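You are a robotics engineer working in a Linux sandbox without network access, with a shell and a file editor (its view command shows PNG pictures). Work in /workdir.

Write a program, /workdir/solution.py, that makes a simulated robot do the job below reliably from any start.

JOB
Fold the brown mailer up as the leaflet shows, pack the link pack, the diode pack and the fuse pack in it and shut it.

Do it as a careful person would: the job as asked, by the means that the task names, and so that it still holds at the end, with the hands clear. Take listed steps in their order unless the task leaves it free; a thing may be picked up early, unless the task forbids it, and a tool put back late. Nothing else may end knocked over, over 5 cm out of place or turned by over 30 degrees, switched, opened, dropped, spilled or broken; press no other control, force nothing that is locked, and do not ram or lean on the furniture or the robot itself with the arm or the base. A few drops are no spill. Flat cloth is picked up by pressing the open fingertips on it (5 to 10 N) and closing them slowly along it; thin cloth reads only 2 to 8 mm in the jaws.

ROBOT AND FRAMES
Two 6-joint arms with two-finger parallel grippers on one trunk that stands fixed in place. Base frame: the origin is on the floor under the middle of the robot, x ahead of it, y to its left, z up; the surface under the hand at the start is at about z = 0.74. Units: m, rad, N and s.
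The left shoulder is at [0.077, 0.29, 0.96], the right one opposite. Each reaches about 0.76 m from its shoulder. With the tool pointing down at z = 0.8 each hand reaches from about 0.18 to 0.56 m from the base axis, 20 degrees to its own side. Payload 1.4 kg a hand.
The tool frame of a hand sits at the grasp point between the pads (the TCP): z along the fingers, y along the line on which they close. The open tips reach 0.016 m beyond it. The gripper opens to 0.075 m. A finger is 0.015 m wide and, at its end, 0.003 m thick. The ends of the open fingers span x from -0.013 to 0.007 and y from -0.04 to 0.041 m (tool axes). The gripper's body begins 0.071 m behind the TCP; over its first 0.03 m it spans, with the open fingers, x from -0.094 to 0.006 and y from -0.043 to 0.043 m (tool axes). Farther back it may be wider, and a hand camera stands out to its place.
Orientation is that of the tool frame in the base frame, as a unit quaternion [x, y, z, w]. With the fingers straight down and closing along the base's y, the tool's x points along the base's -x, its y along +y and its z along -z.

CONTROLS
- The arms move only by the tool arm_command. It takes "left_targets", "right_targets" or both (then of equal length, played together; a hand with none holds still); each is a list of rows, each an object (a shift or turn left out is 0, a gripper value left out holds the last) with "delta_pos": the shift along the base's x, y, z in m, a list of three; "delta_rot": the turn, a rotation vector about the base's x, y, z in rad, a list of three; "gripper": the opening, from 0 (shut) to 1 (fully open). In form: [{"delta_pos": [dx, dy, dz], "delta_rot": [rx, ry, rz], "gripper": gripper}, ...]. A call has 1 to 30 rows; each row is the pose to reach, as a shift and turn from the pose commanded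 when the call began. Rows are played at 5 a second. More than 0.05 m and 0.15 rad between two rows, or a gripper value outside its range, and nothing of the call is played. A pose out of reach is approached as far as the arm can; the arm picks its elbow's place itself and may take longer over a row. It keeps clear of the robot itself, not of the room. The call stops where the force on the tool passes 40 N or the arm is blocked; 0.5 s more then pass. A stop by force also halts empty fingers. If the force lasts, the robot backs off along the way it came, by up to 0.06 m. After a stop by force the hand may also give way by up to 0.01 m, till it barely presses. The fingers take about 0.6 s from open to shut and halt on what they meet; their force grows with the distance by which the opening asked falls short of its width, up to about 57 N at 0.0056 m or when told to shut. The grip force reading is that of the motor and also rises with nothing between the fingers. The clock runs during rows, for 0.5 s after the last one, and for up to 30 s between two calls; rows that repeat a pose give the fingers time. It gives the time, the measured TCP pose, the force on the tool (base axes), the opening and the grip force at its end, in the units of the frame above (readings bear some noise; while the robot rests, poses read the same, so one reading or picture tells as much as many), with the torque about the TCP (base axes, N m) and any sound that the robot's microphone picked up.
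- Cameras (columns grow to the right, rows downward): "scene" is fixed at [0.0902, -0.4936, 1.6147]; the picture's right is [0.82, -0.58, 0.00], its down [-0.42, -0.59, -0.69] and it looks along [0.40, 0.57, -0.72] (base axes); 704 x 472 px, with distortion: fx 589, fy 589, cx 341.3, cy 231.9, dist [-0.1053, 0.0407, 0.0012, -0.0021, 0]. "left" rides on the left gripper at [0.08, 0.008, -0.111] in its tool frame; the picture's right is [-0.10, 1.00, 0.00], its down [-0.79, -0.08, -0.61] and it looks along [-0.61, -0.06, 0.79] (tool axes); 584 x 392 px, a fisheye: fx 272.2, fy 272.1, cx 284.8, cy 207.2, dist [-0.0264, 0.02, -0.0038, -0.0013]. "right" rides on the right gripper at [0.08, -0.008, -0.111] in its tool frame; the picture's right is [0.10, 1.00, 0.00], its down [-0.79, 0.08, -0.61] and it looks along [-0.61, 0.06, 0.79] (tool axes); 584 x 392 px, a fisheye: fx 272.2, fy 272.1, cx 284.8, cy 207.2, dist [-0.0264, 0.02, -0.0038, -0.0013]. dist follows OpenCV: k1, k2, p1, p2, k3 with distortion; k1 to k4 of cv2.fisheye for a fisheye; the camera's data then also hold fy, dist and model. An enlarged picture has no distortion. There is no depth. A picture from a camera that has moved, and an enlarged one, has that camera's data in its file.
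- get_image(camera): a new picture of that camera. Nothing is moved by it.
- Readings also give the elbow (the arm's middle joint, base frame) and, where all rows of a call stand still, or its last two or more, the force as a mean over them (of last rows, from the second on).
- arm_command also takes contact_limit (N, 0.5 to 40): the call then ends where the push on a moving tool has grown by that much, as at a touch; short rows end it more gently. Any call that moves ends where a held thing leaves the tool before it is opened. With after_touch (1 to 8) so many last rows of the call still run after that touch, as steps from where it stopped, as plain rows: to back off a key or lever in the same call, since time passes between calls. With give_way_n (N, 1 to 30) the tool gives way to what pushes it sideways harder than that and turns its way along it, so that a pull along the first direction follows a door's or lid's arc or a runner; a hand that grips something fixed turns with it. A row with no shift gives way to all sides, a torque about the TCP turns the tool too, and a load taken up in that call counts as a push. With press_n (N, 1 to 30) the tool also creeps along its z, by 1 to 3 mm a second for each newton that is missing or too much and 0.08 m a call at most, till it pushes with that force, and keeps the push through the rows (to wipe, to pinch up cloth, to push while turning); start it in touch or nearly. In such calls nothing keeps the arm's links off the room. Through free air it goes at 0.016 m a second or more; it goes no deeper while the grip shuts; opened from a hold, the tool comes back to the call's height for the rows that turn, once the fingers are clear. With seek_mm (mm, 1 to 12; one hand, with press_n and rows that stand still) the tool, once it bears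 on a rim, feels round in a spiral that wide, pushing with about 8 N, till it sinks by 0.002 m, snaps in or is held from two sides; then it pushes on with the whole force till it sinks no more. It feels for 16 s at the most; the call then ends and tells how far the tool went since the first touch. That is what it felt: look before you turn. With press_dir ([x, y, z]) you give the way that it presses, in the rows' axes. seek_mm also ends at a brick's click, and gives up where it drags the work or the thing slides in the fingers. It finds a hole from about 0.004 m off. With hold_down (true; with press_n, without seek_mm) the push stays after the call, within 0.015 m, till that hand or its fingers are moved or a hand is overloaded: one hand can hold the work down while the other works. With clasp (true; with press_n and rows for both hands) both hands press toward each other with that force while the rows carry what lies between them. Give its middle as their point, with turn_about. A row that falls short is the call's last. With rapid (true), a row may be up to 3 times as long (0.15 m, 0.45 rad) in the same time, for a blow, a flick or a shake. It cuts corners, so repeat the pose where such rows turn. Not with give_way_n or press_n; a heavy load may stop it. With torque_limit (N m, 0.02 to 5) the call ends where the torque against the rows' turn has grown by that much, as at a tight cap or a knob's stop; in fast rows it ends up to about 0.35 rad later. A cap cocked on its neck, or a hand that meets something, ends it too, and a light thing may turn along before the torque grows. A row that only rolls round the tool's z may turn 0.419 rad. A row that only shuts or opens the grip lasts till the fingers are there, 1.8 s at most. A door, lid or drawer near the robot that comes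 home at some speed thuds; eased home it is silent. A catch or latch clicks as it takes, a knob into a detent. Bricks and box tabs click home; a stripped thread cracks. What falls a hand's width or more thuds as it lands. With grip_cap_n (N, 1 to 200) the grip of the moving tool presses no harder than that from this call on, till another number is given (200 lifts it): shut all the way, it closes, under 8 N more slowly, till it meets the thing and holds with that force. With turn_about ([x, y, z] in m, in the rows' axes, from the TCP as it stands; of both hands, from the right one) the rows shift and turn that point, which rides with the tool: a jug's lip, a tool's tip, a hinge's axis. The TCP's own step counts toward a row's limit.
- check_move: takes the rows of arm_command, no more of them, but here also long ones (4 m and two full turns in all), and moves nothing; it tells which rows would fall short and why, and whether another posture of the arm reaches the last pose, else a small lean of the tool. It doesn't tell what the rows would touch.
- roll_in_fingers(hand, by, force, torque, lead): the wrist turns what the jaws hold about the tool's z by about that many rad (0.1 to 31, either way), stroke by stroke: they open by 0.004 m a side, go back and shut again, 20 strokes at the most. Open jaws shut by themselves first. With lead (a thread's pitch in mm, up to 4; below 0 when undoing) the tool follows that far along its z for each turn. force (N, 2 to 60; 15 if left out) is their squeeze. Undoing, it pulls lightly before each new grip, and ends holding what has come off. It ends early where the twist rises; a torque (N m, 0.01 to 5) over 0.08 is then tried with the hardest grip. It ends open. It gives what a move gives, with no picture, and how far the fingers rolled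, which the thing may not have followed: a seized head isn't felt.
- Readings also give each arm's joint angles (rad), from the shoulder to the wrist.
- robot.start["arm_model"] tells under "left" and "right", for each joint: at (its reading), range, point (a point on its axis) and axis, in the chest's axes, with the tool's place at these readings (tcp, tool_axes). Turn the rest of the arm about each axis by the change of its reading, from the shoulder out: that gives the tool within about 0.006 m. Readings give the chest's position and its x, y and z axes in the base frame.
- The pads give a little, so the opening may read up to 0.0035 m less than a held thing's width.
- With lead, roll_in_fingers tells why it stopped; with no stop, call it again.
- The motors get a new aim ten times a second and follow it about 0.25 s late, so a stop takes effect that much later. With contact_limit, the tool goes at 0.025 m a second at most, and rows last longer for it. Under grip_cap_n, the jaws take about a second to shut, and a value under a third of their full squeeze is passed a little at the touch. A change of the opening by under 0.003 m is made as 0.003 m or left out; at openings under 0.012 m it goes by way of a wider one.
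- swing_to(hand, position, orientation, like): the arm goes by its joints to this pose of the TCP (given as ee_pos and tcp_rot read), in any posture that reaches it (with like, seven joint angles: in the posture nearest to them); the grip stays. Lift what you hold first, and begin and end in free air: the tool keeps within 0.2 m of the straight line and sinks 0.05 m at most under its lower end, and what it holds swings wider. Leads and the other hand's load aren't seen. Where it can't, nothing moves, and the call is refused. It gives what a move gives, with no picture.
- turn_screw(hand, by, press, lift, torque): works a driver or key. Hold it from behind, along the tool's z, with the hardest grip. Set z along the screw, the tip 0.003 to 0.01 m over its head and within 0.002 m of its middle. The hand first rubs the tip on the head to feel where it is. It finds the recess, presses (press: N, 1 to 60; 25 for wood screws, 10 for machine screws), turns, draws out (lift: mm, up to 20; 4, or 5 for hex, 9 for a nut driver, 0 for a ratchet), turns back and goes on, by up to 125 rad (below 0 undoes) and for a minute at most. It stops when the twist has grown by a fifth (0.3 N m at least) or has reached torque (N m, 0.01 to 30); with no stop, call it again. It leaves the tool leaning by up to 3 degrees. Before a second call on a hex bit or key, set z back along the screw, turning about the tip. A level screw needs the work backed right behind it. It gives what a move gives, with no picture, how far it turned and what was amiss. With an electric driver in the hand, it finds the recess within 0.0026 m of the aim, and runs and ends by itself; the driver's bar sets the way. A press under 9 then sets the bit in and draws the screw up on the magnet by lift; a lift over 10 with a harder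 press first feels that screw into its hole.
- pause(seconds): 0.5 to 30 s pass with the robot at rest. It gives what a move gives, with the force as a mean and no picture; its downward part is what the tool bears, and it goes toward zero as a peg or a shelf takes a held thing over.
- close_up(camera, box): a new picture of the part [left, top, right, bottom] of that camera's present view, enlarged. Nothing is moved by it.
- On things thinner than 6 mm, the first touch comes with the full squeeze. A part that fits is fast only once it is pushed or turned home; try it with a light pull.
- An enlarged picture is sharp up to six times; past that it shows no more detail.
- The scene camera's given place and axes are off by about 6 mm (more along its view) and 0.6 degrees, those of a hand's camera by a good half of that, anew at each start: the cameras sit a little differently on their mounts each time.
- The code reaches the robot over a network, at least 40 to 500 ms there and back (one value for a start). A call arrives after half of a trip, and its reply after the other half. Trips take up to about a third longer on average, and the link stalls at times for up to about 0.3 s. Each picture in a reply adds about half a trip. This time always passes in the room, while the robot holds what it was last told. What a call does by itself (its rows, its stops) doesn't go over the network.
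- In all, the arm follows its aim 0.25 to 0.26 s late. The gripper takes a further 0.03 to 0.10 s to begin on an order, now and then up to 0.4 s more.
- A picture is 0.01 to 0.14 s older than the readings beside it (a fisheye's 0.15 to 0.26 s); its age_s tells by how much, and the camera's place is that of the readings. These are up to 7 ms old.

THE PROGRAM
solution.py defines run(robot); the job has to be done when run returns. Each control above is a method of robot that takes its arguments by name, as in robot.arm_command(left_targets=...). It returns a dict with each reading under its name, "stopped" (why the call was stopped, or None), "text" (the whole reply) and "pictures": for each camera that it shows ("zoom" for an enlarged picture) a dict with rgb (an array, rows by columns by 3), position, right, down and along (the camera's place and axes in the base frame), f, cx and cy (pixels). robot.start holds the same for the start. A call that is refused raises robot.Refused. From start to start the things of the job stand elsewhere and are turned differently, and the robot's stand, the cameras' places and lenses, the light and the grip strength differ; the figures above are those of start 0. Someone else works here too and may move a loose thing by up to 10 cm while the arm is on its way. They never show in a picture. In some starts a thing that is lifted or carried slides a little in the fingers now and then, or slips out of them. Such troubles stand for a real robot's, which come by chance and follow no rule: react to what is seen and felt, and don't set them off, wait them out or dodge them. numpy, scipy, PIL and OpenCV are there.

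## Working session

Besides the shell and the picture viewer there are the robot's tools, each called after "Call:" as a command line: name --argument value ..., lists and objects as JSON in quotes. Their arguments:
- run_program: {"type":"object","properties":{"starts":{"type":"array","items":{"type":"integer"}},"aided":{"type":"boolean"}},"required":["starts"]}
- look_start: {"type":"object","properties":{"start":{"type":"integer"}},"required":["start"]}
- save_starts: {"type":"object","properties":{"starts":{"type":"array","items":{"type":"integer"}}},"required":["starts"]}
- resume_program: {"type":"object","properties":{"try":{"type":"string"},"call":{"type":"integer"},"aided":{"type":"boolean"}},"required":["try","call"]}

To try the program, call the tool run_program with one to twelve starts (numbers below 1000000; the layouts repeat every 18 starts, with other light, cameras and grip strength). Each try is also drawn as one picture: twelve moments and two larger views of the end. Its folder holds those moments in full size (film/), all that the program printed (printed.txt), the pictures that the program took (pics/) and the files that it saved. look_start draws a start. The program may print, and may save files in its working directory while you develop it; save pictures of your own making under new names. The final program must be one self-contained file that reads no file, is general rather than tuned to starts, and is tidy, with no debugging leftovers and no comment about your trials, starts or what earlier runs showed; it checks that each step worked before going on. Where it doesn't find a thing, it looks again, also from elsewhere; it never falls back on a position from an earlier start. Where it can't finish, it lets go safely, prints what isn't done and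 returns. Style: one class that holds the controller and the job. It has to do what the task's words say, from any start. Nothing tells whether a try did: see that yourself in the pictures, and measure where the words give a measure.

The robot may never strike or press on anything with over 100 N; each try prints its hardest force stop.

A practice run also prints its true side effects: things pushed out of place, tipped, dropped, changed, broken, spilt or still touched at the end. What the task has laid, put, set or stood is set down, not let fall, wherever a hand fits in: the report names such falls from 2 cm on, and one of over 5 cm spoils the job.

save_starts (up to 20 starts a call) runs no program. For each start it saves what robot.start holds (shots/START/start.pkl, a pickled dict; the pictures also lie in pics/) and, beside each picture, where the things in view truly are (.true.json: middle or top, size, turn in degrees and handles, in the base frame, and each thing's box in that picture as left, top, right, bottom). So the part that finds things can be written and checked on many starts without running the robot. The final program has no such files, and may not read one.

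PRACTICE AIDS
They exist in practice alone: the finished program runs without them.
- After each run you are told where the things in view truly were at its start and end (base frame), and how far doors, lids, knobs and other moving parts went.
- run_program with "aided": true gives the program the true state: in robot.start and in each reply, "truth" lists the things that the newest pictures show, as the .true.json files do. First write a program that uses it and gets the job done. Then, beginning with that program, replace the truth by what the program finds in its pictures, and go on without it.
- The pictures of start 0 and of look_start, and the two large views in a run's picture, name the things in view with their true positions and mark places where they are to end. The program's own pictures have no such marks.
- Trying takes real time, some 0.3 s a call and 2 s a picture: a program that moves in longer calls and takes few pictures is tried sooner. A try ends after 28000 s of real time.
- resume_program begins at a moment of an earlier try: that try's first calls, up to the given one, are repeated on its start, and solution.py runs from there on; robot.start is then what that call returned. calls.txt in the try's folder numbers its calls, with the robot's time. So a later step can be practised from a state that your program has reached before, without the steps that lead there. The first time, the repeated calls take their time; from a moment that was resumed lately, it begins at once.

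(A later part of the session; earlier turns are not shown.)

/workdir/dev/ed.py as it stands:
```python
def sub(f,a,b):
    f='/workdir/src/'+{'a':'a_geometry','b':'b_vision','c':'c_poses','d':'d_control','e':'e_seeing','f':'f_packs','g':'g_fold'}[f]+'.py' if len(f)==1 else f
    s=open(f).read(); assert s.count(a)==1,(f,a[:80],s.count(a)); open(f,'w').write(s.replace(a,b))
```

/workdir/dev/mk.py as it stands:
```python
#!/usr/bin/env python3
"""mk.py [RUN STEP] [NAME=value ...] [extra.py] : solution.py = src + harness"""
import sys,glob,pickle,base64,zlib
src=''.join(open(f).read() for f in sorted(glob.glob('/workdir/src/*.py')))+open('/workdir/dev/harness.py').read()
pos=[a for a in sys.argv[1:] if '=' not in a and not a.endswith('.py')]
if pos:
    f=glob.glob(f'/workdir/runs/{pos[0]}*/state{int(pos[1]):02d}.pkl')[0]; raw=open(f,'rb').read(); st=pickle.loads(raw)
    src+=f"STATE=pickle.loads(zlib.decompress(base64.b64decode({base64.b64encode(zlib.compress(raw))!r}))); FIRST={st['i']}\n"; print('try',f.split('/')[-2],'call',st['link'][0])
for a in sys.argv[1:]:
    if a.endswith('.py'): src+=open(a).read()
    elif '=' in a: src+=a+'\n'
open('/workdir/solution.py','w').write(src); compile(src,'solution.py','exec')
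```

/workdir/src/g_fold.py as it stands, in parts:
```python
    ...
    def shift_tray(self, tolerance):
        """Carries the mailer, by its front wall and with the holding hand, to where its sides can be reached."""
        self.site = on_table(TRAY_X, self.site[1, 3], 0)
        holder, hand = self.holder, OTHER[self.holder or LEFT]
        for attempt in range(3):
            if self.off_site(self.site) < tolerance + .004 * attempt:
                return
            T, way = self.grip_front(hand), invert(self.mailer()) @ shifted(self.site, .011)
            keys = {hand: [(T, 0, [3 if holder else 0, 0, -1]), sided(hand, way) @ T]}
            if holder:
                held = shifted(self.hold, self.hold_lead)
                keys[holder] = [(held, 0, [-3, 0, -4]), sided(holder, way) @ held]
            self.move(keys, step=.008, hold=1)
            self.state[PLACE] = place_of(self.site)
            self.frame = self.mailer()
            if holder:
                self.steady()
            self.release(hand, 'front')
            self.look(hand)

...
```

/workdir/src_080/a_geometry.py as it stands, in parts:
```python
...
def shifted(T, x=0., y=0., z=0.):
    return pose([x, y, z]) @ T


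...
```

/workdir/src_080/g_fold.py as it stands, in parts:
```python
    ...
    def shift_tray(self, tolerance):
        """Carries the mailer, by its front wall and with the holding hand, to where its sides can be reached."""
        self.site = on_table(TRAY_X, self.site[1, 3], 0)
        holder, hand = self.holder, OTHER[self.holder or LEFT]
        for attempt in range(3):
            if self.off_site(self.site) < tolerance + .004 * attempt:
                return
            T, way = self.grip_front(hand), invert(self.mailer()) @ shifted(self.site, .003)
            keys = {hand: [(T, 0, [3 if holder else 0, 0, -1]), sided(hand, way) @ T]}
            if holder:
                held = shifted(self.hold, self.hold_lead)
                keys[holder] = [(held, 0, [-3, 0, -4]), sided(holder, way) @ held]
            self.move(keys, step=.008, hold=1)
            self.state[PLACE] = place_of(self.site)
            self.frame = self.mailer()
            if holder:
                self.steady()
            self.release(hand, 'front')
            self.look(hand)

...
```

```bash
cd /workdir && python3 - <<'EOF'
exec(open('/workdir/dev/ed.py').read())
sub('g','shifted(self.site, .011)','shifted(self.site, .003)')
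EOF
for p in "0 .375 .09 .405" ; do echo "-- $p"; python3 dev/dry3.py $p 2>&1 | grep -E "tuck|wing|shut|ERROR|calls" | cut -c1-170 | head -12; done; python3 dev/mk.py && cp -r src src_081
```

```text
-- 0 .375 .09 .405
t 644 calls 249
```

Call:
run_program --starts '[73,74,75,76,77,78,79,81,82,84,85,89]' --aided true

```text
start 73: the program ran to its end; ended at 801 s after 400 calls; force stops 0; side effects: none; picture: runs/081_start73/film.png
truly, at the start (base frame, m): brown mailer middle [0.272, -0.003, 0.741], turned -69.0 degrees; link pack middle [0.581, -0.307, 0.748], turned -126.0 degrees; brown mailer inside top [0.276, -0.001, 0.743], turned -69.0 degrees; diode pack middle [0.511, -0.189, 0.748], turned 24.0 degrees; fuse pack middle [0.488, 0.261, 0.748], turned 121.0 degrees; brown mailer right wall top middle [0.333, -0.164, 0.741], turned to 0.0 degrees (shut 90.0, open 0.0); brown mailer right inner wall middle [0.345, -0.197, 0.741], turned to 0.0 degrees (shut 90.0, open 0.0); brown mailer right outer wall middle [0.32, -0.13, 0.741], turned to -0.0 degrees (shut 90.0, open 0.0); brown mailer back wall middle [0.356, 0.029, 0.741], turned to -0.0 degrees (shut 90.0, open 0.0); brown mailer left back ear middle [0.31, 0.145, 0.741], turned to 0.0 degrees (shut 90.0, open 0.0); brown mailer right back ear middle [0.398, -0.089, 0.741], turned to 0.0 degrees (shut 90.0, open 0.0); brown mailer left lid wing middle [0.396, 0.168, 0.741], turned to 0.0 degrees (shut 90.0, open 0.0); brown mailer left outer wall middle [0.224, 0.124, 0.741], turned to -0.0 degrees (shut 90.0, open 0.0); brown mailer lid middle [0.437, 0.06, 0.741], turned to -0.0 degrees (shut 90.0, open 0.0); brown mailer right front ear middle [0.234, -0.151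, 0.741], turned to -0.0 degrees (shut 90.0, open 0.0); brown mailer left wall top middle [0.212, 0.158, 0.741], turned to 0.0 degrees (shut 90.0, open 0.0)
truly, at the end (base frame, m): brown mailer right wall top middle [0.427, -0.062, 0.807], turned to 87.5 degrees (shut 90.0, open 0.0); brown mailer left wall top middle [0.414, 0.138, 0.807], turned to 89.4 degrees (shut 90.0, open 0.0); brown mailer right outer wall middle [0.427, -0.066, 0.774], turned to 89.6 degrees (shut 90.0, open 0.0); brown mailer right lid wing middle [0.427, -0.054, 0.78], turned to 89.8 degrees (shut 90.0, open 0.0); brown mailer right inner wall middle [0.427, -0.059, 0.775], turned to 91.9 degrees (shut 90.0, open 0.0); brown mailer left outer wall middle [0.414, 0.141, 0.774], turned to 89.6 degrees (shut 90.0, open 0.0); brown mailer left lid wing middle [0.416, 0.13, 0.78], turned to 89.1 degrees (shut 90.0, open 0.0); brown mailer left inner wall middle [0.414, 0.134, 0.775], turned to 90.0 degrees (shut 90.0, open 0.0); brown mailer lid middle [0.421, 0.038, 0.804], turned to 91.3 degrees (shut 90.0, open 0.0); brown mailer front wall middle [0.364, 0.034, 0.774], turned to 89.2 degrees (shut 90.0, open 0.0); brown mailer tuck flap middle [0.367, 0.034, 0.773], turned to 88.3 degrees (shut 90.0, open 0.0); four-stud strip middle [0.28, -0.35, 0.745], turned -3.0 degrees; five-stud strip middle [0.45, -0.365, 0.745], turned 2.0 degrees; brown mailer back wall middle [0.476, 0.041, 0.774], turned to 91.1 degrees (shut 90.0, open 0.0); three-stud strip middle [0.3, -0.4, 0.745], turned 1.0 degrees; orange riser middle [0.35, -0.45, 0.745], turned -86.0 degrees
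truly, parts that move: brown mailer right wall top turns from 90 (shut) to 0 (open) degrees: 0 at the start, -0.9 to 88.2 on the way, 87.5 at the end; brown mailer right inner wall turns from 90 (shut) to 0 (open) degrees: 0 at the start, 0 to 135.6 on the way, 91.9 at the end; brown mailer right outer wall turns from 90 (shut) to 0 (open) degrees: -0 at the start, -0.1 to 90.5 on the way, 89.6 at the end; brown mailer back wall turns from 90 (shut) to 0 (open) degrees: -0 at the start, -0.1 to 93 on the way, 91.1 at the end; brown mailer left back ear turns from 90 (shut) to 0 (open) degrees: 0 at the start, -0.1 to 156.4 on the way, 89.5 at the end; brown mailer right back ear turns from 90 (shut) to 0 (open) degrees: 0 at the start, -0.1 to 152.2 on the way, 89.5 at the end; brown mailer left lid wing turns from 90 (shut) to 0 (open) degrees: 0 at the start, -1.9 to 139.6 on the way, 89.1 at the end; brown mailer left outer wall turns from 90 (shut) to 0 (open) degrees: -0 at the start, -0.1 to 90.5 on the way, 89.6 at the end
END shut the lid 400 800  box(-1,0)0 lid=91 lfe=90 lbe=90 lo=90 lt=89 li=90 lw=89 rfe=90 rbe=90 ro=90 rt=88 ri=92 rw=90

start 74: the program ran to its end; ended at 1000 s after 428 calls; force stops 0; side effects: none; picture: runs/081_start74/film.png
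truly, at the start (base frame, m): brown mailer middle [0.419, 0.091, 0.741], turned -120.0 degrees; link pack middle [0.435, -0.181, 0.748], turned 157.0 degrees; brown mailer inside top [0.422, 0.089, 0.743], turned -120.0 degrees; diode pack middle [0.638, -0.166, 0.748], turned 0.0 degrees; fuse pack middle [0.706, 0.369, 0.748], turned -11.0 degrees; brown mailer left front ear middle [0.404, 0.243, 0.741], turned to -0.0 degrees (shut 90.0, open 0.0); brown mailer front wall middle [0.342, 0.135, 0.741], turned to 0.0 degrees (shut 90.0, open 0.0); two-stud strip middle [0.36, -0.355, 0.745], turned -5.0 degrees; brown mailer left outer wall middle [0.486, 0.209, 0.741], turned to -0.0 degrees (shut 90.0, open 0.0); brown mailer left wall top middle [0.504, 0.24, 0.741], turned to 0.0 degrees (shut 90.0, open 0.0); beige fuse middle [0.415, -0.665, 0.745], turned -2.0 degrees; orange riser middle [0.45, -0.35, 0.745], turned -86.0 degrees; brown mailer left inner wall middle [0.521, 0.271, 0.741], turned to 0.0 degrees (shut 90.0, open 0.0); brown mailer right front ear middle [0.281, 0.025, 0.741], turned to -0.0 degrees (shut 90.0, open 0.0); three-stud strip middle [0.4, -0.3, 0.745], turned 1.0 degrees; blue switch module middle [0.41, -0.72, 0.745], turned 3.0 degrees
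truly, at the end (base frame, m): brown mailer right wall top middle [0.38, -0.027, 0.807], turned to 90.0 degrees (shut 90.0, open 0.0); brown mailer right outer wall middle [0.38, -0.03, 0.774], turned to 89.6 degrees (shut 90.0, open 0.0); brown mailer right lid wing middle [0.381, -0.019, 0.78], turned to 89.1 degrees (shut 90.0, open 0.0); brown mailer left wall top middle [0.383, 0.173, 0.807], turned to 89.1 degrees (shut 90.0, open 0.0); brown mailer right inner wall middle [0.38, -0.023, 0.775], turned to 89.4 degrees (shut 90.0, open 0.0); brown mailer left outer wall middle [0.383, 0.177, 0.774], turned to 89.6 degrees (shut 90.0, open 0.0); brown mailer left lid wing middle [0.384, 0.166, 0.78], turned to 89.1 degrees (shut 90.0, open 0.0); brown mailer left inner wall middle [0.383, 0.17, 0.775], turned to 90.3 degrees (shut 90.0, open 0.0); four-stud strip middle [0.379, -0.25, 0.745], turned -4.0 degrees; brown mailer lid middle [0.382, 0.073, 0.804], turned to 91.3 degrees (shut 90.0, open 0.0); brown mailer front wall middle [0.325, 0.074, 0.774], turned to 89.2 degrees (shut 90.0, open 0.0); brown mailer tuck flap middle [0.328, 0.074, 0.773], turned to 88.4 degrees (shut 90.0, open 0.0); three-stud strip middle [0.4, -0.3, 0.745], turned 1.0 degrees; two-stud strip middle [0.36, -0.355, 0.745], turned -5.0 degrees; orange riser middle [0.45, -0.35, 0.745], turned -86.0 degrees; five-stud strip middle [0.55, -0.265, 0.745], turned 2.0 degrees
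truly, parts that move: brown mailer left front ear turns from 90 (shut) to 0 (open) degrees: -0 at the start, -27.9 to 150 on the way, 89.5 at the end; brown mailer front wall turns from 90 (shut) to 0 (open) degrees: 0 at the start, 0 to 146.5 on the way, 89.2 at the end; brown mailer left outer wall turns from 90 (shut) to 0 (open) degrees: -0 at the start, -0.1 to 90.4 on the way, 89.6 at the end; brown mailer left wall top turns from 90 (shut) to 0 (open) degrees: 0 at the start, -0.3 to 90.3 on the way, 89.1 at the end; brown mailer left inner wall turns from 90 (shut) to 0 (open) degrees: 0 at the start, 0 to 134.5 on the way, 90.3 at the end; brown mailer right front ear turns from 90 (shut) to 0 (open) degrees: -0 at the start, -27.9 to 149.8 on the way, 89.5 at the end; brown mailer right inner wall turns from 90 (shut) to 0 (open) degrees: 0 at the start, 0 to 138.2 on the way, 89.4 at the end; brown mailer right wall top turns from 90 (shut) to 0 (open) degrees: 0 at the start, -0.3 to 90.8 on the way, 90 at the end
END shut the lid 428 998  box(-2,-2)0 lfe=90 lbe=90 lo=90 lt=89 li=90 lw=89 rfe=90 rbe=90 ro=90 rt=90 ri=89 rw=89

start 75: the program ran to its end; ended at 939 s after 395 calls; force stops 1, the hardest at 40 N; side effects: none; picture: runs/081_start75/film.png
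truly, at the start (base frame, m): brown mailer middle [0.341, 0.039, 0.741], turned -76.0 degrees; link pack middle [0.271, -0.219, 0.748], turned 149.0 degrees; brown mailer inside top [0.345, 0.04, 0.743], turned -76.0 degrees; diode pack middle [0.598, -0.239, 0.748], turned 1.0 degrees; fuse pack middle [0.443, 0.302, 0.748], turned -44.0 degrees; brown mailer right front ear middle [0.287, -0.104, 0.741], turned to -0.0 degrees (shut 90.0, open 0.0); brown mailer left back ear middle [0.395, 0.181, 0.741], turned to 0.0 degrees (shut 90.0, open 0.0); brown mailer left outer wall middle [0.308, 0.17, 0.741], turned to -0.0 degrees (shut 90.0, open 0.0); brown mailer left wall top middle [0.299, 0.205, 0.741], turned to 0.0 degrees (shut 90.0, open 0.0); brown mailer right outer wall middle [0.374, -0.093, 0.741], turned to -0.0 degrees (shut 90.0, open 0.0); brown mailer right wall top middle [0.383, -0.128, 0.741], turned to 0.0 degrees (shut 90.0, open 0.0); brown mailer left inner wall middle [0.29, 0.239, 0.741], turned to 0.0 degrees (shut 90.0, open 0.0); brown mailer right inner wall middle [0.392, -0.162, 0.741], turned to 0.0 degrees (shut 90.0, open 0.0); brown mailer left lid wing middle [0.484, 0.194, 0.741], turned to 0.0 degrees (shut 90.0, open 0.0); brown mailer front wall middle [0.255, 0.017, 0.741], turned to 0.0 degrees (shut 90.0, open 0.0); brown mailer left front ear middle [0.225, 0.138, 0.741], turned to -0.0 degrees (shut 90.0, open 0.0)
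truly, at the end (base frame, m): brown mailer right wall top middle [0.37, -0.071, 0.807], turned to 88.5 degrees (shut 90.0, open 0.0); brown mailer right outer wall middle [0.37, -0.075, 0.774], turned to 89.6 degrees (shut 90.0, open 0.0); brown mailer right lid wing middle [0.371, -0.063, 0.78], turned to 89.1 degrees (shut 90.0, open 0.0); brown mailer right inner wall middle [0.37, -0.067, 0.775], turned to 90.8 degrees (shut 90.0, open 0.0); brown mailer left wall top middle [0.384, 0.129, 0.807], turned to 89.0 degrees (shut 90.0, open 0.0); brown mailer left outer wall middle [0.384, 0.132, 0.774], turned to 89.6 degrees (shut 90.0, open 0.0); brown mailer left lid wing middle [0.384, 0.121, 0.78], turned to 89.1 degrees (shut 90.0, open 0.0); brown mailer left inner wall middle [0.383, 0.125, 0.775], turned to 90.3 degrees (shut 90.0, open 0.0); four-stud strip middle [0.33, -0.3, 0.745], turned -3.0 degrees; brown mailer lid middle [0.377, 0.029, 0.804], turned to 91.3 degrees (shut 90.0, open 0.0); brown mailer front wall middle [0.32, 0.033, 0.774], turned to 89.2 degrees (shut 90.0, open 0.0); three-stud strip middle [0.35, -0.35, 0.745], turned 1.0 degrees; brown mailer back wall middle [0.432, 0.025, 0.774], turned to 91.1 degrees (shut 90.0, open 0.0); five-stud strip middle [0.5, -0.315, 0.745], turned 2.0 degrees; two-stud strip middle [0.31, -0.405, 0.745], turned -5.0 degrees; orange riser middle [0.4, -0.4, 0.745], turned -86.0 degrees
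truly, parts that move: brown mailer right front ear turns from 90 (shut) to 0 (open) degrees: -0 at the start, -26.3 to 150.3 on the way, 89.5 at the end; brown mailer left back ear turns from 90 (shut) to 0 (open) degrees: 0 at the start, 0 to 146.3 on the way, 89.5 at the end; brown mailer left outer wall turns from 90 (shut) to 0 (open) degrees: -0 at the start, -0.1 to 90.4 on the way, 89.6 at the end; brown mailer left wall top turns from 90 (shut) to 0 (open) degrees: 0 at the start, -0.2 to 90.9 on the way, 89 at the end; brown mailer right outer wall turns from 90 (shut) to 0 (open) degrees: -0 at the start, -0.1 to 90.4 on the way, 89.6 at the end; brown mailer right wall top turns from 90 (shut) to 0 (open) degrees: 0 at the start, -0.4 to 89.7 on the way, 88.5 at the end; brown mailer left inner wall turns from 90 (shut) to 0 (open) degrees: 0 at the start, 0 to 134.7 on the way, 90.3 at the end; brown mailer right inner wall turns from 90 (shut) to 0 (open) degrees: 0 at the start, 0 to 138.2 on the way, 90.8 at the end
Setback: stopped in row 4 (left hand): the force on the tool passed its limit at 40 N (the readings are from after the stop); the commanded pose is now the measured one
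Setback: the tuck did not stay folded
END shut the lid 395 937  box(2,-0)-0 lfe=90 lbe=90 lo=90 lt=89 li=90 lw=89 rfe=90 ro=90 rt=88 ri=91 rw=89

start 76: the program ran to its end; ended at 837 s after 398 calls; force stops 0; side effects: none; picture: runs/081_start76/film.png
truly, at the start (base frame, m): brown mailer middle [0.346, 0.033, 0.741], turned -117.0 degrees; link pack middle [0.377, -0.234, 0.748], turned -134.0 degrees; brown mailer inside top [0.349, 0.031, 0.743], turned -117.0 degrees; diode pack middle [0.509, -0.245, 0.748], turned 23.0 degrees; fuse pack middle [0.454, 0.343, 0.748], turned 64.0 degrees; brown mailer right back ear middle [0.367, -0.118, 0.741], turned to 0.0 degrees (shut 90.0, open 0.0); brown mailer right lid wing middle [0.45, -0.151, 0.741], turned to 0.0 degrees (shut 90.0, open 0.0); brown mailer right wall top middle [0.267, -0.12, 0.741], turned to 0.0 degrees (shut 90.0, open 0.0); brown mailer right outer wall middle [0.284, -0.088, 0.741], turned to -0.0 degrees (shut 90.0, open 0.0); brown mailer right inner wall middle [0.251, -0.152, 0.741], turned to 0.0 degrees (shut 90.0, open 0.0); brown mailer front wall middle [0.266, 0.073, 0.741], turned to 0.0 degrees (shut 90.0, open 0.0); brown mailer left front ear middle [0.324, 0.184, 0.741], turned to -0.0 degrees (shut 90.0, open 0.0); brown mailer left outer wall middle [0.407, 0.154, 0.741], turned to -0.0 degrees (shut 90.0, open 0.0); brown mailer left wall top middle [0.424, 0.186, 0.741], turned to 0.0 degrees (shut 90.0, open 0.0); brown mailer back wall middle [0.425, -0.008, 0.741], turned to -0.0 degrees (shut 90.0, open 0.0); brown mailer lid middle [0.503, -0.047, 0.741], turned to -0.0 degrees (shut 90.0, open 0.0)
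truly, at the end (base frame, m): brown mailer right wall top middle [0.39, -0.051, 0.807], turned to 90.4 degrees (shut 90.0, open 0.0); brown mailer left wall top middle [0.387, 0.15, 0.807], turned to 89.9 degrees (shut 90.0, open 0.0); brown mailer right outer wall middle [0.39, -0.054, 0.774], turned to 89.6 degrees (shut 90.0, open 0.0); brown mailer right lid wing middle [0.391, -0.043, 0.78], turned to 89.1 degrees (shut 90.0, open 0.0); brown mailer right inner wall middle [0.39, -0.047, 0.774], turned to 89.0 degrees (shut 90.0, open 0.0); brown mailer left outer wall middle [0.387, 0.153, 0.774], turned to 89.6 degrees (shut 90.0, open 0.0); brown mailer left lid wing middle [0.389, 0.142, 0.78], turned to 89.1 degrees (shut 90.0, open 0.0); brown mailer left inner wall middle [0.387, 0.146, 0.775], turned to 89.5 degrees (shut 90.0, open 0.0); brown mailer lid middle [0.389, 0.049, 0.804], turned to 91.2 degrees (shut 90.0, open 0.0); brown mailer front wall middle [0.332, 0.049, 0.774], turned to 89.2 degrees (shut 90.0, open 0.0); brown mailer tuck flap middle [0.335, 0.049, 0.773], turned to 88.4 degrees (shut 90.0, open 0.0); four-stud strip middle [0.28, -0.35, 0.745], turned -3.0 degrees; five-stud strip middle [0.45, -0.365, 0.745], turned 2.0 degrees; three-stud strip middle [0.3, -0.4, 0.745], turned 1.0 degrees; orange riser middle [0.35, -0.45, 0.745], turned -86.0 degrees; orange riser middle [0.44, -0.44, 0.745], turned -95.0 degrees
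truly, parts that move: brown mailer right back ear turns from 90 (shut) to 0 (open) degrees: 0 at the start, 0 to 159.2 on the way, 89.5 at the end; brown mailer right lid wing turns from 90 (shut) to 0 (open) degrees: 0 at the start, -11.3 to 155.7 on the way, 89.1 at the end; brown mailer right wall top turns from 90 (shut) to 0 (open) degrees: 0 at the start, -0.8 to 91.5 on the way, 90.4 at the end; brown mailer right outer wall turns from 90 (shut) to 0 (open) degrees: -0 at the start, -0.1 to 90.4 on the way, 89.6 at the end; brown mailer right inner wall turns from 90 (shut) to 0 (open) degrees: 0 at the start, 0 to 139.1 on the way, 89 at the end; brown mailer front wall turns from 90 (shut) to 0 (open) degrees: 0 at the start, 0 to 147.1 on the way, 89.2 at the end; brown mailer left front ear turns from 90 (shut) to 0 (open) degrees: -0 at the start, -27.9 to 150 on the way, 89.5 at the end; brown mailer left outer wall turns from 90 (shut) to 0 (open) degrees: -0 at the start, -0.1 to 90.4 on the way, 89.6 at the end
Setback: the left inner did not stay folded
END shut the lid 398 837  box(-2,-1)-0 lfe=90 lbe=90 lo=90 lt=90 li=90 lw=89 rbe=90 ro=90 rt=90 ri=89 rw=89

start 77: the program ran to its end; ended at 881 s after 423 calls; force stops 0; side effects: none; picture: runs/081_start77/film.png
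truly, at the start (base frame, m): brown mailer middle [0.335, 0.168, 0.741], turned -119.0 degrees; link pack middle [0.397, -0.195, 0.748], turned 27.0 degrees; brown mailer inside top [0.338, 0.166, 0.743], turned -119.0 degrees; diode pack middle [0.577, -0.182, 0.748], turned 30.0 degrees; fuse pack middle [0.563, 0.372, 0.748], turned 45.0 degrees; brown mailer front wall middle [0.257, 0.211, 0.741], turned to 0.0 degrees (shut 90.0, open 0.0); brown mailer left outer wall middle [0.401, 0.287, 0.741], turned to -0.0 degrees (shut 90.0, open 0.0); brown mailer back wall middle [0.413, 0.125, 0.741], turned to -0.0 degrees (shut 90.0, open 0.0); brown mailer left front ear middle [0.319, 0.32, 0.741], turned to -0.0 degrees (shut 90.0, open 0.0); brown mailer left back ear middle [0.472, 0.234, 0.741], turned to 0.0 degrees (shut 90.0, open 0.0); brown mailer left wall top middle [0.419, 0.318, 0.741], turned to 0.0 degrees (shut 90.0, open 0.0); brown mailer right outer wall middle [0.269, 0.049, 0.741], turned to -0.0 degrees (shut 90.0, open 0.0); brown mailer right front ear middle [0.197, 0.102, 0.741], turned to -0.0 degrees (shut 90.0, open 0.0); brown mailer left inner wall middle [0.436, 0.349, 0.741], turned to 0.0 degrees (shut 90.0, open 0.0); two-stud strip middle [0.26, -0.355, 0.745], turned -5.0 degrees; brown mailer right back ear middle [0.351, 0.016, 0.741], turned to 0.0 degrees (shut 90.0, open 0.0)
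truly, at the end (base frame, m): brown mailer right wall top middle [0.395, -0.009, 0.807], turned to 89.8 degrees (shut 90.0, open 0.0); brown mailer left wall top middle [0.394, 0.191, 0.807], turned to 89.6 degrees (shut 90.0, open 0.0); brown mailer right outer wall middle [0.395, -0.013, 0.774], turned to 89.6 degrees (shut 90.0, open 0.0); brown mailer right lid wing middle [0.396, -0.001, 0.78], turned to 89.1 degrees (shut 90.0, open 0.0); brown mailer right inner wall middle [0.395, -0.005, 0.775], turned to 89.6 degrees (shut 90.0, open 0.0); brown mailer left outer wall middle [0.394, 0.194, 0.774], turned to 89.6 degrees (shut 90.0, open 0.0); brown mailer left lid wing middle [0.396, 0.183, 0.78], turned to 89.1 degrees (shut 90.0, open 0.0); brown mailer left inner wall middle [0.394, 0.187, 0.775], turned to 89.8 degrees (shut 90.0, open 0.0); four-stud strip middle [0.28, -0.25, 0.745], turned -3.0 degrees; brown mailer lid middle [0.395, 0.091, 0.804], turned to 91.3 degrees (shut 90.0, open 0.0); five-stud strip middle [0.457, -0.261, 0.745], turned 2.0 degrees; three-stud strip middle [0.3, -0.3, 0.745], turned 1.0 degrees; brown mailer front wall middle [0.338, 0.091, 0.774], turned to 89.2 degrees (shut 90.0, open 0.0); brown mailer back wall middle [0.451, 0.091, 0.774], turned to 91.1 degrees (shut 90.0, open 0.0); orange riser middle [0.35, -0.35, 0.745], turned -86.0 degrees; orange riser middle [0.44, -0.34, 0.745], turned -95.0 degrees
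truly, parts that move: brown mailer front wall turns from 90 (shut) to 0 (open) degrees: 0 at the start, 0 to 145.1 on the way, 89.2 at the end; brown mailer left outer wall turns from 90 (shut) to 0 (open) degrees: -0 at the start, -0.2 to 90.5 on the way, 89.6 at the end; brown mailer back wall turns from 90 (shut) to 0 (open) degrees: -0 at the start, -0.1 to 94.8 on the way, 91.1 at the end; brown mailer left front ear turns from 90 (shut) to 0 (open) degrees: -0 at the start, -23.6 to 149.1 on the way, 89.5 at the end; brown mailer left back ear turns from 90 (shut) to 0 (open) degrees: 0 at the start, -0.1 to 148.5 on the way, 89.5 at the end; brown mailer left wall top turns from 90 (shut) to 0 (open) degrees: 0 at the start, -0.1 to 90.7 on the way, 89.6 at the end; brown mailer right outer wall turns from 90 (shut) to 0 (open) degrees: -0 at the start, -0.1 to 90.5 on the way, 89.6 at the end; brown mailer right front ear turns from 90 (shut) to 0 (open) degrees: -0 at the start, -23.6 to 147.1 on the way, 89.5 at the end
Setback: the right back ear did not stay folded
END shut the lid 423 880  box(-1,-2)-0 lfe=90 lbe=90 lo=90 lt=90 li=90 lw=89 rfe=90 rbe=90 ro=90 rt=90 ri=90 rw=89

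start 78: the program ran to its end; ended at 1159 s after 499 calls; force stops 1, the hardest at 40 N; side effects: none; picture: runs/081_start78/film.png
truly, at the start (base frame, m): brown mailer middle [0.436, 0.152, 0.741], turned -88.0 degrees; link pack middle [0.569, -0.149, 0.748], turned 9.0 degrees; brown mailer inside top [0.44, 0.152, 0.743], turned -88.0 degrees; diode pack middle [0.621, -0.052, 0.748], turned -139.0 degrees; fuse pack middle [0.551, 0.445, 0.748], turned -116.0 degrees; brown mailer left front ear middle [0.344, 0.274, 0.741], turned to -0.0 degrees (shut 90.0, open 0.0); brown mailer front wall middle [0.347, 0.149, 0.741], turned to 0.0 degrees (shut 90.0, open 0.0); brown mailer left outer wall middle [0.431, 0.287, 0.741], turned to -0.0 degrees (shut 90.0, open 0.0); brown mailer left wall top middle [0.43, 0.323, 0.741], turned to 0.0 degrees (shut 90.0, open 0.0); four-stud strip middle [0.38, -0.2, 0.745], turned -3.0 degrees; brown mailer right front ear middle [0.353, 0.024, 0.741], turned to -0.0 degrees (shut 90.0, open 0.0); brown mailer right inner wall middle [0.443, -0.055, 0.741], turned to 0.0 degrees (shut 90.0, open 0.0); brown mailer left inner wall middle [0.429, 0.359, 0.741], turned to 0.0 degrees (shut 90.0, open 0.0); brown mailer right wall top middle [0.442, -0.02, 0.741], turned to 0.0 degrees (shut 90.0, open 0.0); brown mailer right outer wall middle [0.441, 0.016, 0.741], turned to -0.0 degrees (shut 90.0, open 0.0); three-stud strip middle [0.4, -0.25, 0.745], turned 1.0 degrees
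truly, at the end (base frame, m): brown mailer right wall top middle [0.377, -0.058, 0.807], turned to 89.0 degrees (shut 90.0, open 0.0); brown mailer right outer wall middle [0.377, -0.061, 0.774], turned to 89.6 degrees (shut 90.0, open 0.0); brown mailer right lid wing middle [0.378, -0.05, 0.78], turned to 89.1 degrees (shut 90.0, open 0.0); brown mailer right inner wall middle [0.377, -0.054, 0.775], turned to 90.4 degrees (shut 90.0, open 0.0); four-stud strip middle [0.378, -0.2, 0.745], turned -3.0 degrees; brown mailer left wall top middle [0.389, 0.142, 0.807], turned to 88.1 degrees (shut 90.0, open 0.0); brown mailer lid middle [0.383, 0.042, 0.804], turned to 91.3 degrees (shut 90.0, open 0.0); brown mailer left outer wall middle [0.389, 0.146, 0.774], turned to 89.6 degrees (shut 90.0, open 0.0); three-stud strip middle [0.4, -0.25, 0.745], turned 1.0 degrees; brown mailer left inner wall middle [0.388, 0.138, 0.775], turned to 91.3 degrees (shut 90.0, open 0.0); brown mailer left lid wing middle [0.389, 0.134, 0.78], turned to 89.1 degrees (shut 90.0, open 0.0); brown mailer front wall middle [0.326, 0.046, 0.774], turned to 89.2 degrees (shut 90.0, open 0.0); two-stud strip middle [0.36, -0.305, 0.745], turned -5.0 degrees; orange riser middle [0.45, -0.3, 0.745], turned -86.0 degrees; five-stud strip middle [0.548, -0.233, 0.745], turned 20.0 degrees; orange riser middle [0.54, -0.29, 0.745], turned -95.0 degrees
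truly, parts that move: brown mailer left front ear turns from 90 (shut) to 0 (open) degrees: -0 at the start, -25.1 to 149.3 on the way, 89.5 at the end; brown mailer front wall turns from 90 (shut) to 0 (open) degrees: 0 at the start, 0 to 145.6 on the way, 89.2 at the end; brown mailer left outer wall turns from 90 (shut) to 0 (open) degrees: -0 at the start, -0.1 to 90.5 on the way, 89.6 at the end; brown mailer left wall top turns from 90 (shut) to 0 (open) degrees: 0 at the start, -0.1 to 90.7 on the way, 88.1 at the end; brown mailer right front ear turns from 90 (shut) to 0 (open) degrees: -0 at the start, -25.1 to 150.7 on the way, 89.5 at the end; brown mailer right inner wall turns from 90 (shut) to 0 (open) degrees: 0 at the start, 0 to 135.7 on the way, 90.4 at the end; brown mailer left inner wall turns from 90 (shut) to 0 (open) degrees: 0 at the start, 0 to 137 on the way, 91.3 at the end; brown mailer right wall top turns from 90 (shut) to 0 (open) degrees: 0 at the start, -0.1 to 91 on the way, 89 at the end
Setback: the right back ear did not stay folded
Setback: the right back ear did not stay folded
Setback: stopped in row 8 (left hand): the force on the tool passed its limit at 40 N (the readings are from after the stop); the commanded pose is now the measured one
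Setback: the left wing did not stay folded
END shut the lid 499 1158  box(0,-0)0 lid=91 lfe=90 lo=90 lt=88 li=91 lw=89 ro=90 rt=89 ri=90 rw=89

start 79: the program ran to its end; ended at 827 s after 366 calls; force stops 0; side effects: none; picture: runs/081_start79/film.png
truly, at the start (base frame, m): brown mailer middle [0.43, 0.164, 0.741], turned -76.0 degrees; link pack middle [0.488, -0.142, 0.748], turned 161.0 degrees; brown mailer inside top [0.434, 0.165, 0.743], turned -76.0 degrees; diode pack middle [0.692, -0.064, 0.748], turned 170.0 degrees; fuse pack middle [0.656, 0.393, 0.748], turned -175.0 degrees; brown mailer left outer wall middle [0.397, 0.296, 0.741], turned to -0.0 degrees (shut 90.0, open 0.0); brown mailer left wall top middle [0.388, 0.331, 0.741], turned to 0.0 degrees (shut 90.0, open 0.0); brown mailer left front ear middle [0.315, 0.264, 0.741], turned to -0.0 degrees (shut 90.0, open 0.0); brown mailer left inner wall middle [0.38, 0.365, 0.741], turned to 0.0 degrees (shut 90.0, open 0.0); brown mailer left back ear middle [0.485, 0.307, 0.741], turned to 0.0 degrees (shut 90.0, open 0.0); brown mailer front wall middle [0.344, 0.142, 0.741], turned to 0.0 degrees (shut 90.0, open 0.0); two-stud strip middle [0.41, -0.305, 0.745], turned -5.0 degrees; beige fuse middle [0.465, -0.615, 0.745], turned -2.0 degrees; brown mailer back wall middle [0.517, 0.186, 0.741], turned to -0.0 degrees (shut 90.0, open 0.0); orange riser middle [0.5, -0.3, 0.745], turned -86.0 degrees; brown mailer left lid wing middle [0.573, 0.32, 0.741], turned to 0.0 degrees (shut 90.0, open 0.0)
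truly, at the end (base frame, m): link pack middle [0.398, 0.029, 0.751], turned -174.0 degrees; brown mailer inside top [0.405, 0.079, 0.743], turned -89.0 degrees; diode pack middle [0.405, 0.08, 0.751], turned -175.0 degrees; fuse pack middle [0.399, 0.131, 0.751], turned -179.0 degrees; brown mailer right wall top middle [0.402, -0.021, 0.807], turned to 85.8 degrees (shut 90.0, open 0.0); brown mailer right lid wing middle [0.46, -0.036, 0.862], turned to -1.0 degrees (shut 90.0, open 0.0); brown mailer left lid wing middle [0.456, 0.196, 0.862], turned to 1.2 degrees (shut 90.0, open 0.0); brown mailer left wall top middle [0.4, 0.18, 0.807], turned to 89.5 degrees (shut 90.0, open 0.0); brown mailer right outer wall middle [0.402, -0.024, 0.774], turned to 89.6 degrees (shut 90.0, open 0.0); brown mailer right inner wall middle [0.402, -0.017, 0.775], turned to 93.6 degrees (shut 90.0, open 0.0); brown mailer left outer wall middle [0.4, 0.183, 0.774], turned to 89.6 degrees (shut 90.0, open 0.0); brown mailer left inner wall middle [0.4, 0.176, 0.775], turned to 89.9 degrees (shut 90.0, open 0.0); four-stud strip middle [0.43, -0.2, 0.745], turned -3.0 degrees; three-stud strip middle [0.45, -0.25, 0.745], turned 1.0 degrees; brown mailer tuck flap middle [0.429, 0.08, 0.922], turned to 78.0 degrees (shut 90.0, open 0.0); brown mailer front wall middle [0.344, 0.079, 0.774], turned to 89.7 degrees (shut 90.0, open 0.0)
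truly, parts that move: brown mailer left outer wall turns from 90 (shut) to 0 (open) degrees: -0 at the start, -0.1 to 90.4 on the way, 89.6 at the end; brown mailer left wall top turns from 90 (shut) to 0 (open) degrees: 0 at the start, -0.3 to 90.6 on the way, 89.5 at the end; brown mailer left front ear turns from 90 (shut) to 0 (open) degrees: -0 at the start, -27.9 to 150.3 on the way, 89.5 at the end; brown mailer left inner wall turns from 90 (shut) to 0 (open) degrees: 0 at the start, 0 to 138.3 on the way, 89.9 at the end; brown mailer left back ear turns from 90 (shut) to 0 (open) degrees: 0 at the start, 0 to 147 on the way, 89.5 at the end; brown mailer front wall turns from 90 (shut) to 0 (open) degrees: 0 at the start, 0 to 147.1 on the way, 89.7 at the end; brown mailer back wall turns from 90 (shut) to 0 (open) degrees: -0 at the start, -0.1 to 91.5 on the way, 89.4 at the end; brown mailer left lid wing turns from 90 (shut) to 0 (open) degrees: 0 at the start, -1.7 to 1.4 on the way, 1.2 at the end
Setback: the tuck did not stay folded
Setback: the flap would not give way
Setback: the flap would not give way
Setback: the flap would not give way
Stopped: the flap would not give way. Not done: fold the tuck flap, fold the right wing, fold the left wing, shut the lid
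END fold the tuck flap 366 826  box(-0,-2)0 lfe=90 lo=90 lt=90 li=90 lw=1 rfe=90 rbe=90 ro=90 rt=86 ri=94 rw=-1

start 81: the program ran to its end; ended at 831 s after 395 calls; force stops 1, the hardest at 40 N; side effects: none; picture: runs/081_start81/film.png
truly, at the start (base frame, m): brown mailer middle [0.305, -0.007, 0.741], turned -77.0 degrees; link pack middle [0.496, -0.179, 0.748], turned -75.0 degrees; brown mailer inside top [0.309, -0.006, 0.743], turned -77.0 degrees; diode pack middle [0.628, -0.31, 0.748], turned 2.0 degrees; fuse pack middle [0.57, 0.209, 0.748], turned 96.0 degrees; brown mailer left outer wall middle [0.275, 0.125, 0.741], turned to -0.0 degrees (shut 90.0, open 0.0); brown mailer left back ear middle [0.362, 0.135, 0.741], turned to 0.0 degrees (shut 90.0, open 0.0); brown mailer left wall top middle [0.266, 0.16, 0.741], turned to 0.0 degrees (shut 90.0, open 0.0); two-stud strip middle [0.31, -0.455, 0.745], turned -5.0 degrees; brown mailer left inner wall middle [0.259, 0.195, 0.741], turned to 0.0 degrees (shut 90.0, open 0.0); brown mailer left front ear middle [0.192, 0.095, 0.741], turned to -0.0 degrees (shut 90.0, open 0.0); brown mailer back wall middle [0.392, 0.013, 0.741], turned to -0.0 degrees (shut 90.0, open 0.0); three-stud strip middle [0.35, -0.4, 0.745], turned 1.0 degrees; brown mailer left lid wing middle [0.451, 0.146, 0.741], turned to 0.0 degrees (shut 90.0, open 0.0); orange riser middle [0.4, -0.45, 0.745], turned -86.0 degrees; four-stud strip middle [0.33, -0.35, 0.745], turned -3.0 degrees
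truly, at the end (base frame, m): brown mailer right wall top middle [0.39, -0.059, 0.807], turned to 88.5 degrees (shut 90.0, open 0.0); brown mailer left wall top middle [0.369, 0.141, 0.807], turned to 88.0 degrees (shut 90.0, open 0.0); brown mailer right outer wall middle [0.39, -0.062, 0.774], turned to 89.6 degrees (shut 90.0, open 0.0); brown mailer right lid wing middle [0.39, -0.051, 0.78], turned to 89.1 degrees (shut 90.0, open 0.0); brown mailer right inner wall middle [0.39, -0.055, 0.775], turned to 90.9 degrees (shut 90.0, open 0.0); brown mailer left outer wall middle [0.369, 0.144, 0.774], turned to 89.6 degrees (shut 90.0, open 0.0); brown mailer left lid wing middle [0.371, 0.133, 0.78], turned to 89.1 degrees (shut 90.0, open 0.0); brown mailer left inner wall middle [0.37, 0.137, 0.775], turned to 91.3 degrees (shut 90.0, open 0.0); brown mailer lid middle [0.38, 0.041, 0.804], turned to 91.2 degrees (shut 90.0, open 0.0); brown mailer front wall middle [0.323, 0.035, 0.774], turned to 89.2 degrees (shut 90.0, open 0.0); brown mailer tuck flap middle [0.326, 0.035, 0.773], turned to 88.4 degrees (shut 90.0, open 0.0); four-stud strip middle [0.33, -0.35, 0.745], turned -3.0 degrees; three-stud strip middle [0.35, -0.4, 0.745], turned 1.0 degrees; five-stud strip middle [0.5, -0.365, 0.745], turned 2.0 degrees; orange riser middle [0.4, -0.45, 0.745], turned -86.0 degrees; two-stud strip middle [0.31, -0.455, 0.745], turned -5.0 degrees
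truly, parts that move: brown mailer left outer wall turns from 90 (shut) to 0 (open) degrees: -0 at the start, -0.1 to 90.4 on the way, 89.6 at the end; brown mailer left back ear turns from 90 (shut) to 0 (open) degrees: 0 at the start, -0.1 to 151.9 on the way, 89.5 at the end; brown mailer left wall top turns from 90 (shut) to 0 (open) degrees: 0 at the start, -0.6 to 89 on the way, 88 at the end; brown mailer left inner wall turns from 90 (shut) to 0 (open) degrees: 0 at the start, 0 to 134.1 on the way, 91.3 at the end; brown mailer left front ear turns from 90 (shut) to 0 (open) degrees: -0 at the start, -27.9 to 150 on the way, 89.5 at the end; brown mailer back wall turns from 90 (shut) to 0 (open) degrees: -0 at the start, -0.1 to 91.6 on the way, 91.2 at the end; brown mailer left lid wing turns from 90 (shut) to 0 (open) degrees: 0 at the start, -0.6 to 139.3 on the way, 89.1 at the end; brown mailer right front ear turns from 90 (shut) to 0 (open) degrees: -0 at the start, -27.9 to 149.8 on the way, 89.5 at the end
Setback: stopped in row 4 (right hand): the force on the tool passed its limit at 40 N (the readings are from after the stop); the commanded pose is now the measured one
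END shut the lid 395 830  box(0,1)0 lfe=90 lbe=90 lo=90 lt=88 li=91 lw=89 rbe=90 ro=90 rt=88 ri=91 rw=89

start 82: the program ran to its end; ended at 909 s after 466 calls; force stops 0; side effects: none; picture: runs/081_start82/film.png
truly, at the start (base frame, m): brown mailer middle [0.427, 0.051, 0.741], turned -66.0 degrees; link pack middle [0.385, -0.208, 0.748], turned -173.0 degrees; brown mailer inside top [0.431, 0.053, 0.743], turned -66.0 degrees; diode pack middle [0.512, -0.267, 0.748], turned 168.0 degrees; fuse pack middle [0.494, 0.328, 0.748], turned -160.0 degrees; brown mailer left front ear middle [0.296, 0.129, 0.741], turned to -0.0 degrees (shut 90.0, open 0.0); brown mailer left outer wall middle [0.371, 0.175, 0.741], turned to -0.0 degrees (shut 90.0, open 0.0); brown mailer left wall top middle [0.357, 0.208, 0.741], turned to 0.0 degrees (shut 90.0, open 0.0); brown mailer front wall middle [0.346, 0.015, 0.741], turned to 0.0 degrees (shut 90.0, open 0.0); brown mailer left inner wall middle [0.342, 0.24, 0.741], turned to 0.0 degrees (shut 90.0, open 0.0); brown mailer right front ear middle [0.398, -0.099, 0.741], turned to -0.0 degrees (shut 90.0, open 0.0); brown mailer left back ear middle [0.456, 0.201, 0.741], turned to 0.0 degrees (shut 90.0, open 0.0); brown mailer back wall middle [0.508, 0.087, 0.741], turned to -0.0 degrees (shut 90.0, open 0.0); brown mailer right outer wall middle [0.483, -0.073, 0.741], turned to -0.0 degrees (shut 90.0, open 0.0); brown mailer right wall top middle [0.497, -0.106, 0.741], turned to 0.0 degrees (shut 90.0, open 0.0); brown mailer right inner wall middle [0.512, -0.138, 0.741], turned to 0.0 degrees (shut 90.0, open 0.0)
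truly, at the end (base frame, m): brown mailer middle [0.407, 0.046, 0.741], turned -93.0 degrees; link pack middle [0.393, -0.002, 0.751], turned 176.0 degrees; brown mailer inside top [0.411, 0.046, 0.743], turned -93.0 degrees; diode pack middle [0.411, 0.053, 0.751], turned 176.0 degrees; fuse pack middle [0.413, 0.108, 0.751], turned 178.0 degrees; brown mailer right lid wing middle [0.428, -0.049, 0.858], turned to 85.6 degrees (shut 90.0, open 0.0); brown mailer right wall top middle [0.402, -0.054, 0.807], turned to 86.3 degrees (shut 90.0, open 0.0); brown mailer left lid wing middle [0.438, 0.143, 0.859], turned to 74.3 degrees (shut 90.0, open 0.0); brown mailer left wall top middle [0.411, 0.146, 0.806], turned to 93.3 degrees (shut 90.0, open 0.0); brown mailer right outer wall middle [0.402, -0.058, 0.774], turned to 89.6 degrees (shut 90.0, open 0.0); brown mailer right inner wall middle [0.402, -0.05, 0.775], turned to 93.1 degrees (shut 90.0, open 0.0); brown mailer left outer wall middle [0.412, 0.149, 0.774], turned to 89.6 degrees (shut 90.0, open 0.0); brown mailer left inner wall middle [0.411, 0.142, 0.774], turned to 86.0 degrees (shut 90.0, open 0.0); brown mailer tuck flap middle [0.421, 0.045, 0.918], turned to 77.3 degrees (shut 90.0, open 0.0); brown mailer lid middle [0.457, 0.043, 0.861], turned to 6.7 degrees (shut 90.0, open 0.0); brown mailer front wall middle [0.35, 0.049, 0.774], turned to 89.7 degrees (shut 90.0, open 0.0)
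truly, parts that move: brown mailer left front ear turns from 90 (shut) to 0 (open) degrees: -0 at the start, -25.3 to 149.1 on the way, 89.5 at the end; brown mailer left outer wall turns from 90 (shut) to 0 (open) degrees: -0 at the start, -0.1 to 90.4 on the way, 89.6 at the end; brown mailer left wall top turns from 90 (shut) to 0 (open) degrees: 0 at the start, -0.1 to 95 on the way, 93.3 at the end; brown mailer front wall turns from 90 (shut) to 0 (open) degrees: 0 at the start, 0 to 145.7 on the way, 89.7 at the end; brown mailer left inner wall turns from 90 (shut) to 0 (open) degrees: 0 at the start, 0 to 135.7 on the way, 86 at the end; brown mailer right front ear turns from 90 (shut) to 0 (open) degrees: -0 at the start, -25.3 to 149.7 on the way, 89.5 at the end; brown mailer left back ear turns from 90 (shut) to 0 (open) degrees: 0 at the start, 0 to 151.7 on the way, 89.5 at the end; brown mailer back wall turns from 90 (shut) to 0 (open) degrees: -0 at the start, -0.1 to 91.2 on the way, 90 at the end
Setback: the lid caught on the tray
Setback: the grip missed the card
Setback: the grip missed the card
Setback: the grip missed the card
Stopped: the grip missed the card. Not done: shut the lid
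END shut the lid 466 909  box(0,1)-0 lfe=90 lo=90 lt=93 li=86 lw=74 rfe=90 rbe=90 ro=90 rt=86 ri=93 rw=86

start 84: the program ran to its end; ended at 1039 s after 436 calls; force stops 0; side effects: none; picture: runs/081_start84/film.png
truly, at the start (base frame, m): brown mailer middle [0.374, 0.099, 0.741], turned -86.0 degrees; link pack middle [0.336, -0.191, 0.748], turned 2.0 degrees; brown mailer inside top [0.378, 0.099, 0.743], turned -86.0 degrees; diode pack middle [0.528, -0.128, 0.748], turned -128.0 degrees; fuse pack middle [0.551, 0.324, 0.748], turned -122.0 degrees; brown mailer right front ear middle [0.294, -0.032, 0.741], turned to -0.0 degrees (shut 90.0, open 0.0); brown mailer right wall top middle [0.385, -0.073, 0.741], turned to 0.0 degrees (shut 90.0, open 0.0); brown mailer right inner wall middle [0.387, -0.108, 0.741], turned to 0.0 degrees (shut 90.0, open 0.0); brown mailer right outer wall middle [0.382, -0.037, 0.741], turned to -0.0 degrees (shut 90.0, open 0.0); four-stud strip middle [0.33, -0.25, 0.745], turned -3.0 degrees; brown mailer right back ear middle [0.469, -0.021, 0.741], turned to 0.0 degrees (shut 90.0, open 0.0); brown mailer front wall middle [0.285, 0.093, 0.741], turned to 0.0 degrees (shut 90.0, open 0.0); brown mailer left front ear middle [0.278, 0.218, 0.741], turned to -0.0 degrees (shut 90.0, open 0.0); brown mailer left outer wall middle [0.365, 0.234, 0.741], turned to -0.0 degrees (shut 90.0, open 0.0); three-stud strip middle [0.35, -0.3, 0.745], turned 1.0 degrees; brown mailer left wall top middle [0.363, 0.27, 0.741], turned to 0.0 degrees (shut 90.0, open 0.0)
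truly, at the end (base frame, m): brown mailer middle [0.393, 0.019, 0.741], turned -96.0 degrees; link pack middle [0.388, -0.034, 0.751], turned -4.0 degrees; brown mailer inside top [0.397, 0.019, 0.743], turned -96.0 degrees; diode pack middle [0.4, 0.022, 0.751], turned 175.0 degrees; fuse pack middle [0.391, 0.079, 0.751], turned 175.0 degrees; brown mailer right lid wing middle [0.407, -0.078, 0.857], turned to 83.2 degrees (shut 90.0, open 0.0); brown mailer right wall top middle [0.383, -0.081, 0.807], turned to 89.4 degrees (shut 90.0, open 0.0); brown mailer right outer wall middle [0.383, -0.084, 0.774], turned to 89.6 degrees (shut 90.0, open 0.0); brown mailer right inner wall middle [0.383, -0.077, 0.775], turned to 89.9 degrees (shut 90.0, open 0.0); brown mailer tuck flap middle [0.402, 0.018, 0.92], turned to 68.3 degrees (shut 90.0, open 0.0); four-stud strip middle [0.33, -0.25, 0.745], turned -3.0 degrees; brown mailer left lid wing middle [0.426, 0.113, 0.857], turned to 78.7 degrees (shut 90.0, open 0.0); brown mailer left wall top middle [0.403, 0.119, 0.807], turned to 88.6 degrees (shut 90.0, open 0.0); brown mailer lid middle [0.439, 0.014, 0.861], turned to 10.0 degrees (shut 90.0, open 0.0); brown mailer left outer wall middle [0.403, 0.122, 0.774], turned to 89.6 degrees (shut 90.0, open 0.0); brown mailer left inner wall middle [0.403, 0.115, 0.775], turned to 90.7 degrees (shut 90.0, open 0.0)
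truly, parts that move: brown mailer right front ear turns from 90 (shut) to 0 (open) degrees: -0 at the start, -23.2 to 149.7 on the way, 89.5 at the end; brown mailer right wall top turns from 90 (shut) to 0 (open) degrees: 0 at the start, -0.5 to 90.3 on the way, 89.4 at the end; brown mailer right inner wall turns from 90 (shut) to 0 (open) degrees: 0 at the start, 0 to 138.4 on the way, 89.9 at the end; brown mailer right outer wall turns from 90 (shut) to 0 (open) degrees: -0 at the start, -0.1 to 90.4 on the way, 89.6 at the end; brown mailer right back ear turns from 90 (shut) to 0 (open) degrees: 0 at the start, 0 to 159 on the way, 89.5 at the end; brown mailer front wall turns from 90 (shut) to 0 (open) degrees: 0 at the start, 0 to 144.9 on the way, 89.7 at the end; brown mailer left front ear turns from 90 (shut) to 0 (open) degrees: -0 at the start, -23.2 to 149.2 on the way, 89.5 at the end; brown mailer left outer wall turns from 90 (shut) to 0 (open) degrees: -0 at the start, -0.1 to 90.4 on the way, 89.6 at the end
Setback: the lid caught on the tray
Setback: the grip missed the card
Setback: the grip missed the card
Setback: the grip missed the card
Stopped: the grip missed the card. Not done: shut the lid
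END shut the lid 436 1039  box(-1,1)-1 tuck=68 lfe=90 lt=89 lw=79 rfe=90 rbe=90 ro=90 rt=89 ri=90 rw=83

start 85: the program ran to its end; ended at 942 s after 420 calls; force stops 0; side effects: mailer flap is still touched; picture: runs/081_start85/film.png
truly, at the start (base frame, m): brown mailer middle [0.413, 0.042, 0.741], turned -102.0 degrees; link pack middle [0.526, -0.263, 0.748], turned 15.0 degrees; brown mailer inside top [0.417, 0.041, 0.743], turned -102.0 degrees; diode pack middle [0.66, -0.188, 0.748], turned 40.0 degrees; fuse pack middle [0.656, 0.285, 0.748], turned -26.0 degrees; two-stud strip middle [0.36, -0.455, 0.745], turned -5.0 degrees; brown mailer left front ear middle [0.354, 0.183, 0.741], turned to -0.0 degrees (shut 90.0, open 0.0); three-stud strip middle [0.4, -0.4, 0.745], turned 1.0 degrees; orange riser middle [0.45, -0.45, 0.745], turned -86.0 degrees; brown mailer front wall middle [0.326, 0.061, 0.741], turned to 0.0 degrees (shut 90.0, open 0.0); four-stud strip middle [0.38, -0.35, 0.745], turned -3.0 degrees; brown mailer left outer wall middle [0.442, 0.175, 0.741], turned to -0.0 degrees (shut 90.0, open 0.0); brown mailer left wall top middle [0.45, 0.21, 0.741], turned to 0.0 degrees (shut 90.0, open 0.0); brown mailer left inner wall middle [0.457, 0.244, 0.741], turned to 0.0 degrees (shut 90.0, open 0.0); orange riser middle [0.54, -0.44, 0.745], turned -95.0 degrees; brown mailer right front ear middle [0.3, -0.061, 0.741], turned to -0.0 degrees (shut 90.0, open 0.0)
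truly, at the end (base frame, m): brown mailer middle [0.377, 0.189, 0.741], turned -96.0 degrees; link pack middle [0.368, 0.128, 0.751], turned -4.0 degrees; brown mailer inside top [0.381, 0.189, 0.743], turned -96.0 degrees; diode pack middle [0.376, 0.185, 0.751], turned -4.0 degrees; fuse pack middle [0.385, 0.244, 0.751], turned -5.0 degrees; brown mailer left lid wing middle [0.416, 0.282, 0.859], turned to 78.8 degrees (shut 90.0, open 0.0); brown mailer tuck flap middle [0.394, 0.187, 0.916], turned to 83.9 degrees (shut 90.0, open 0.0); brown mailer left wall top middle [0.388, 0.289, 0.807], turned to 82.5 degrees (shut 90.0, open 0.0); brown mailer lid middle [0.428, 0.183, 0.861], turned to 5.5 degrees (shut 90.0, open 0.0); brown mailer left front ear middle [0.357, 0.292, 0.773], turned to 89.5 degrees (shut 90.0, open 0.0); brown mailer left inner wall middle [0.388, 0.285, 0.775], turned to 96.9 degrees (shut 90.0, open 0.0); brown mailer left outer wall middle [0.389, 0.292, 0.774], turned to 89.6 degrees (shut 90.0, open 0.0); brown mailer front wall middle [0.321, 0.195, 0.774], turned to 89.6 degrees (shut 90.0, open 0.0); brown mailer back wall middle [0.434, 0.183, 0.774], turned to 89.9 degrees (shut 90.0, open 0.0); brown mailer right lid wing middle [0.394, 0.093, 0.859], turned to 85.6 degrees (shut 90.0, open 0.0); brown mailer right wall top middle [0.366, 0.09, 0.807], turned to 87.6 degrees (shut 90.0, open 0.0)
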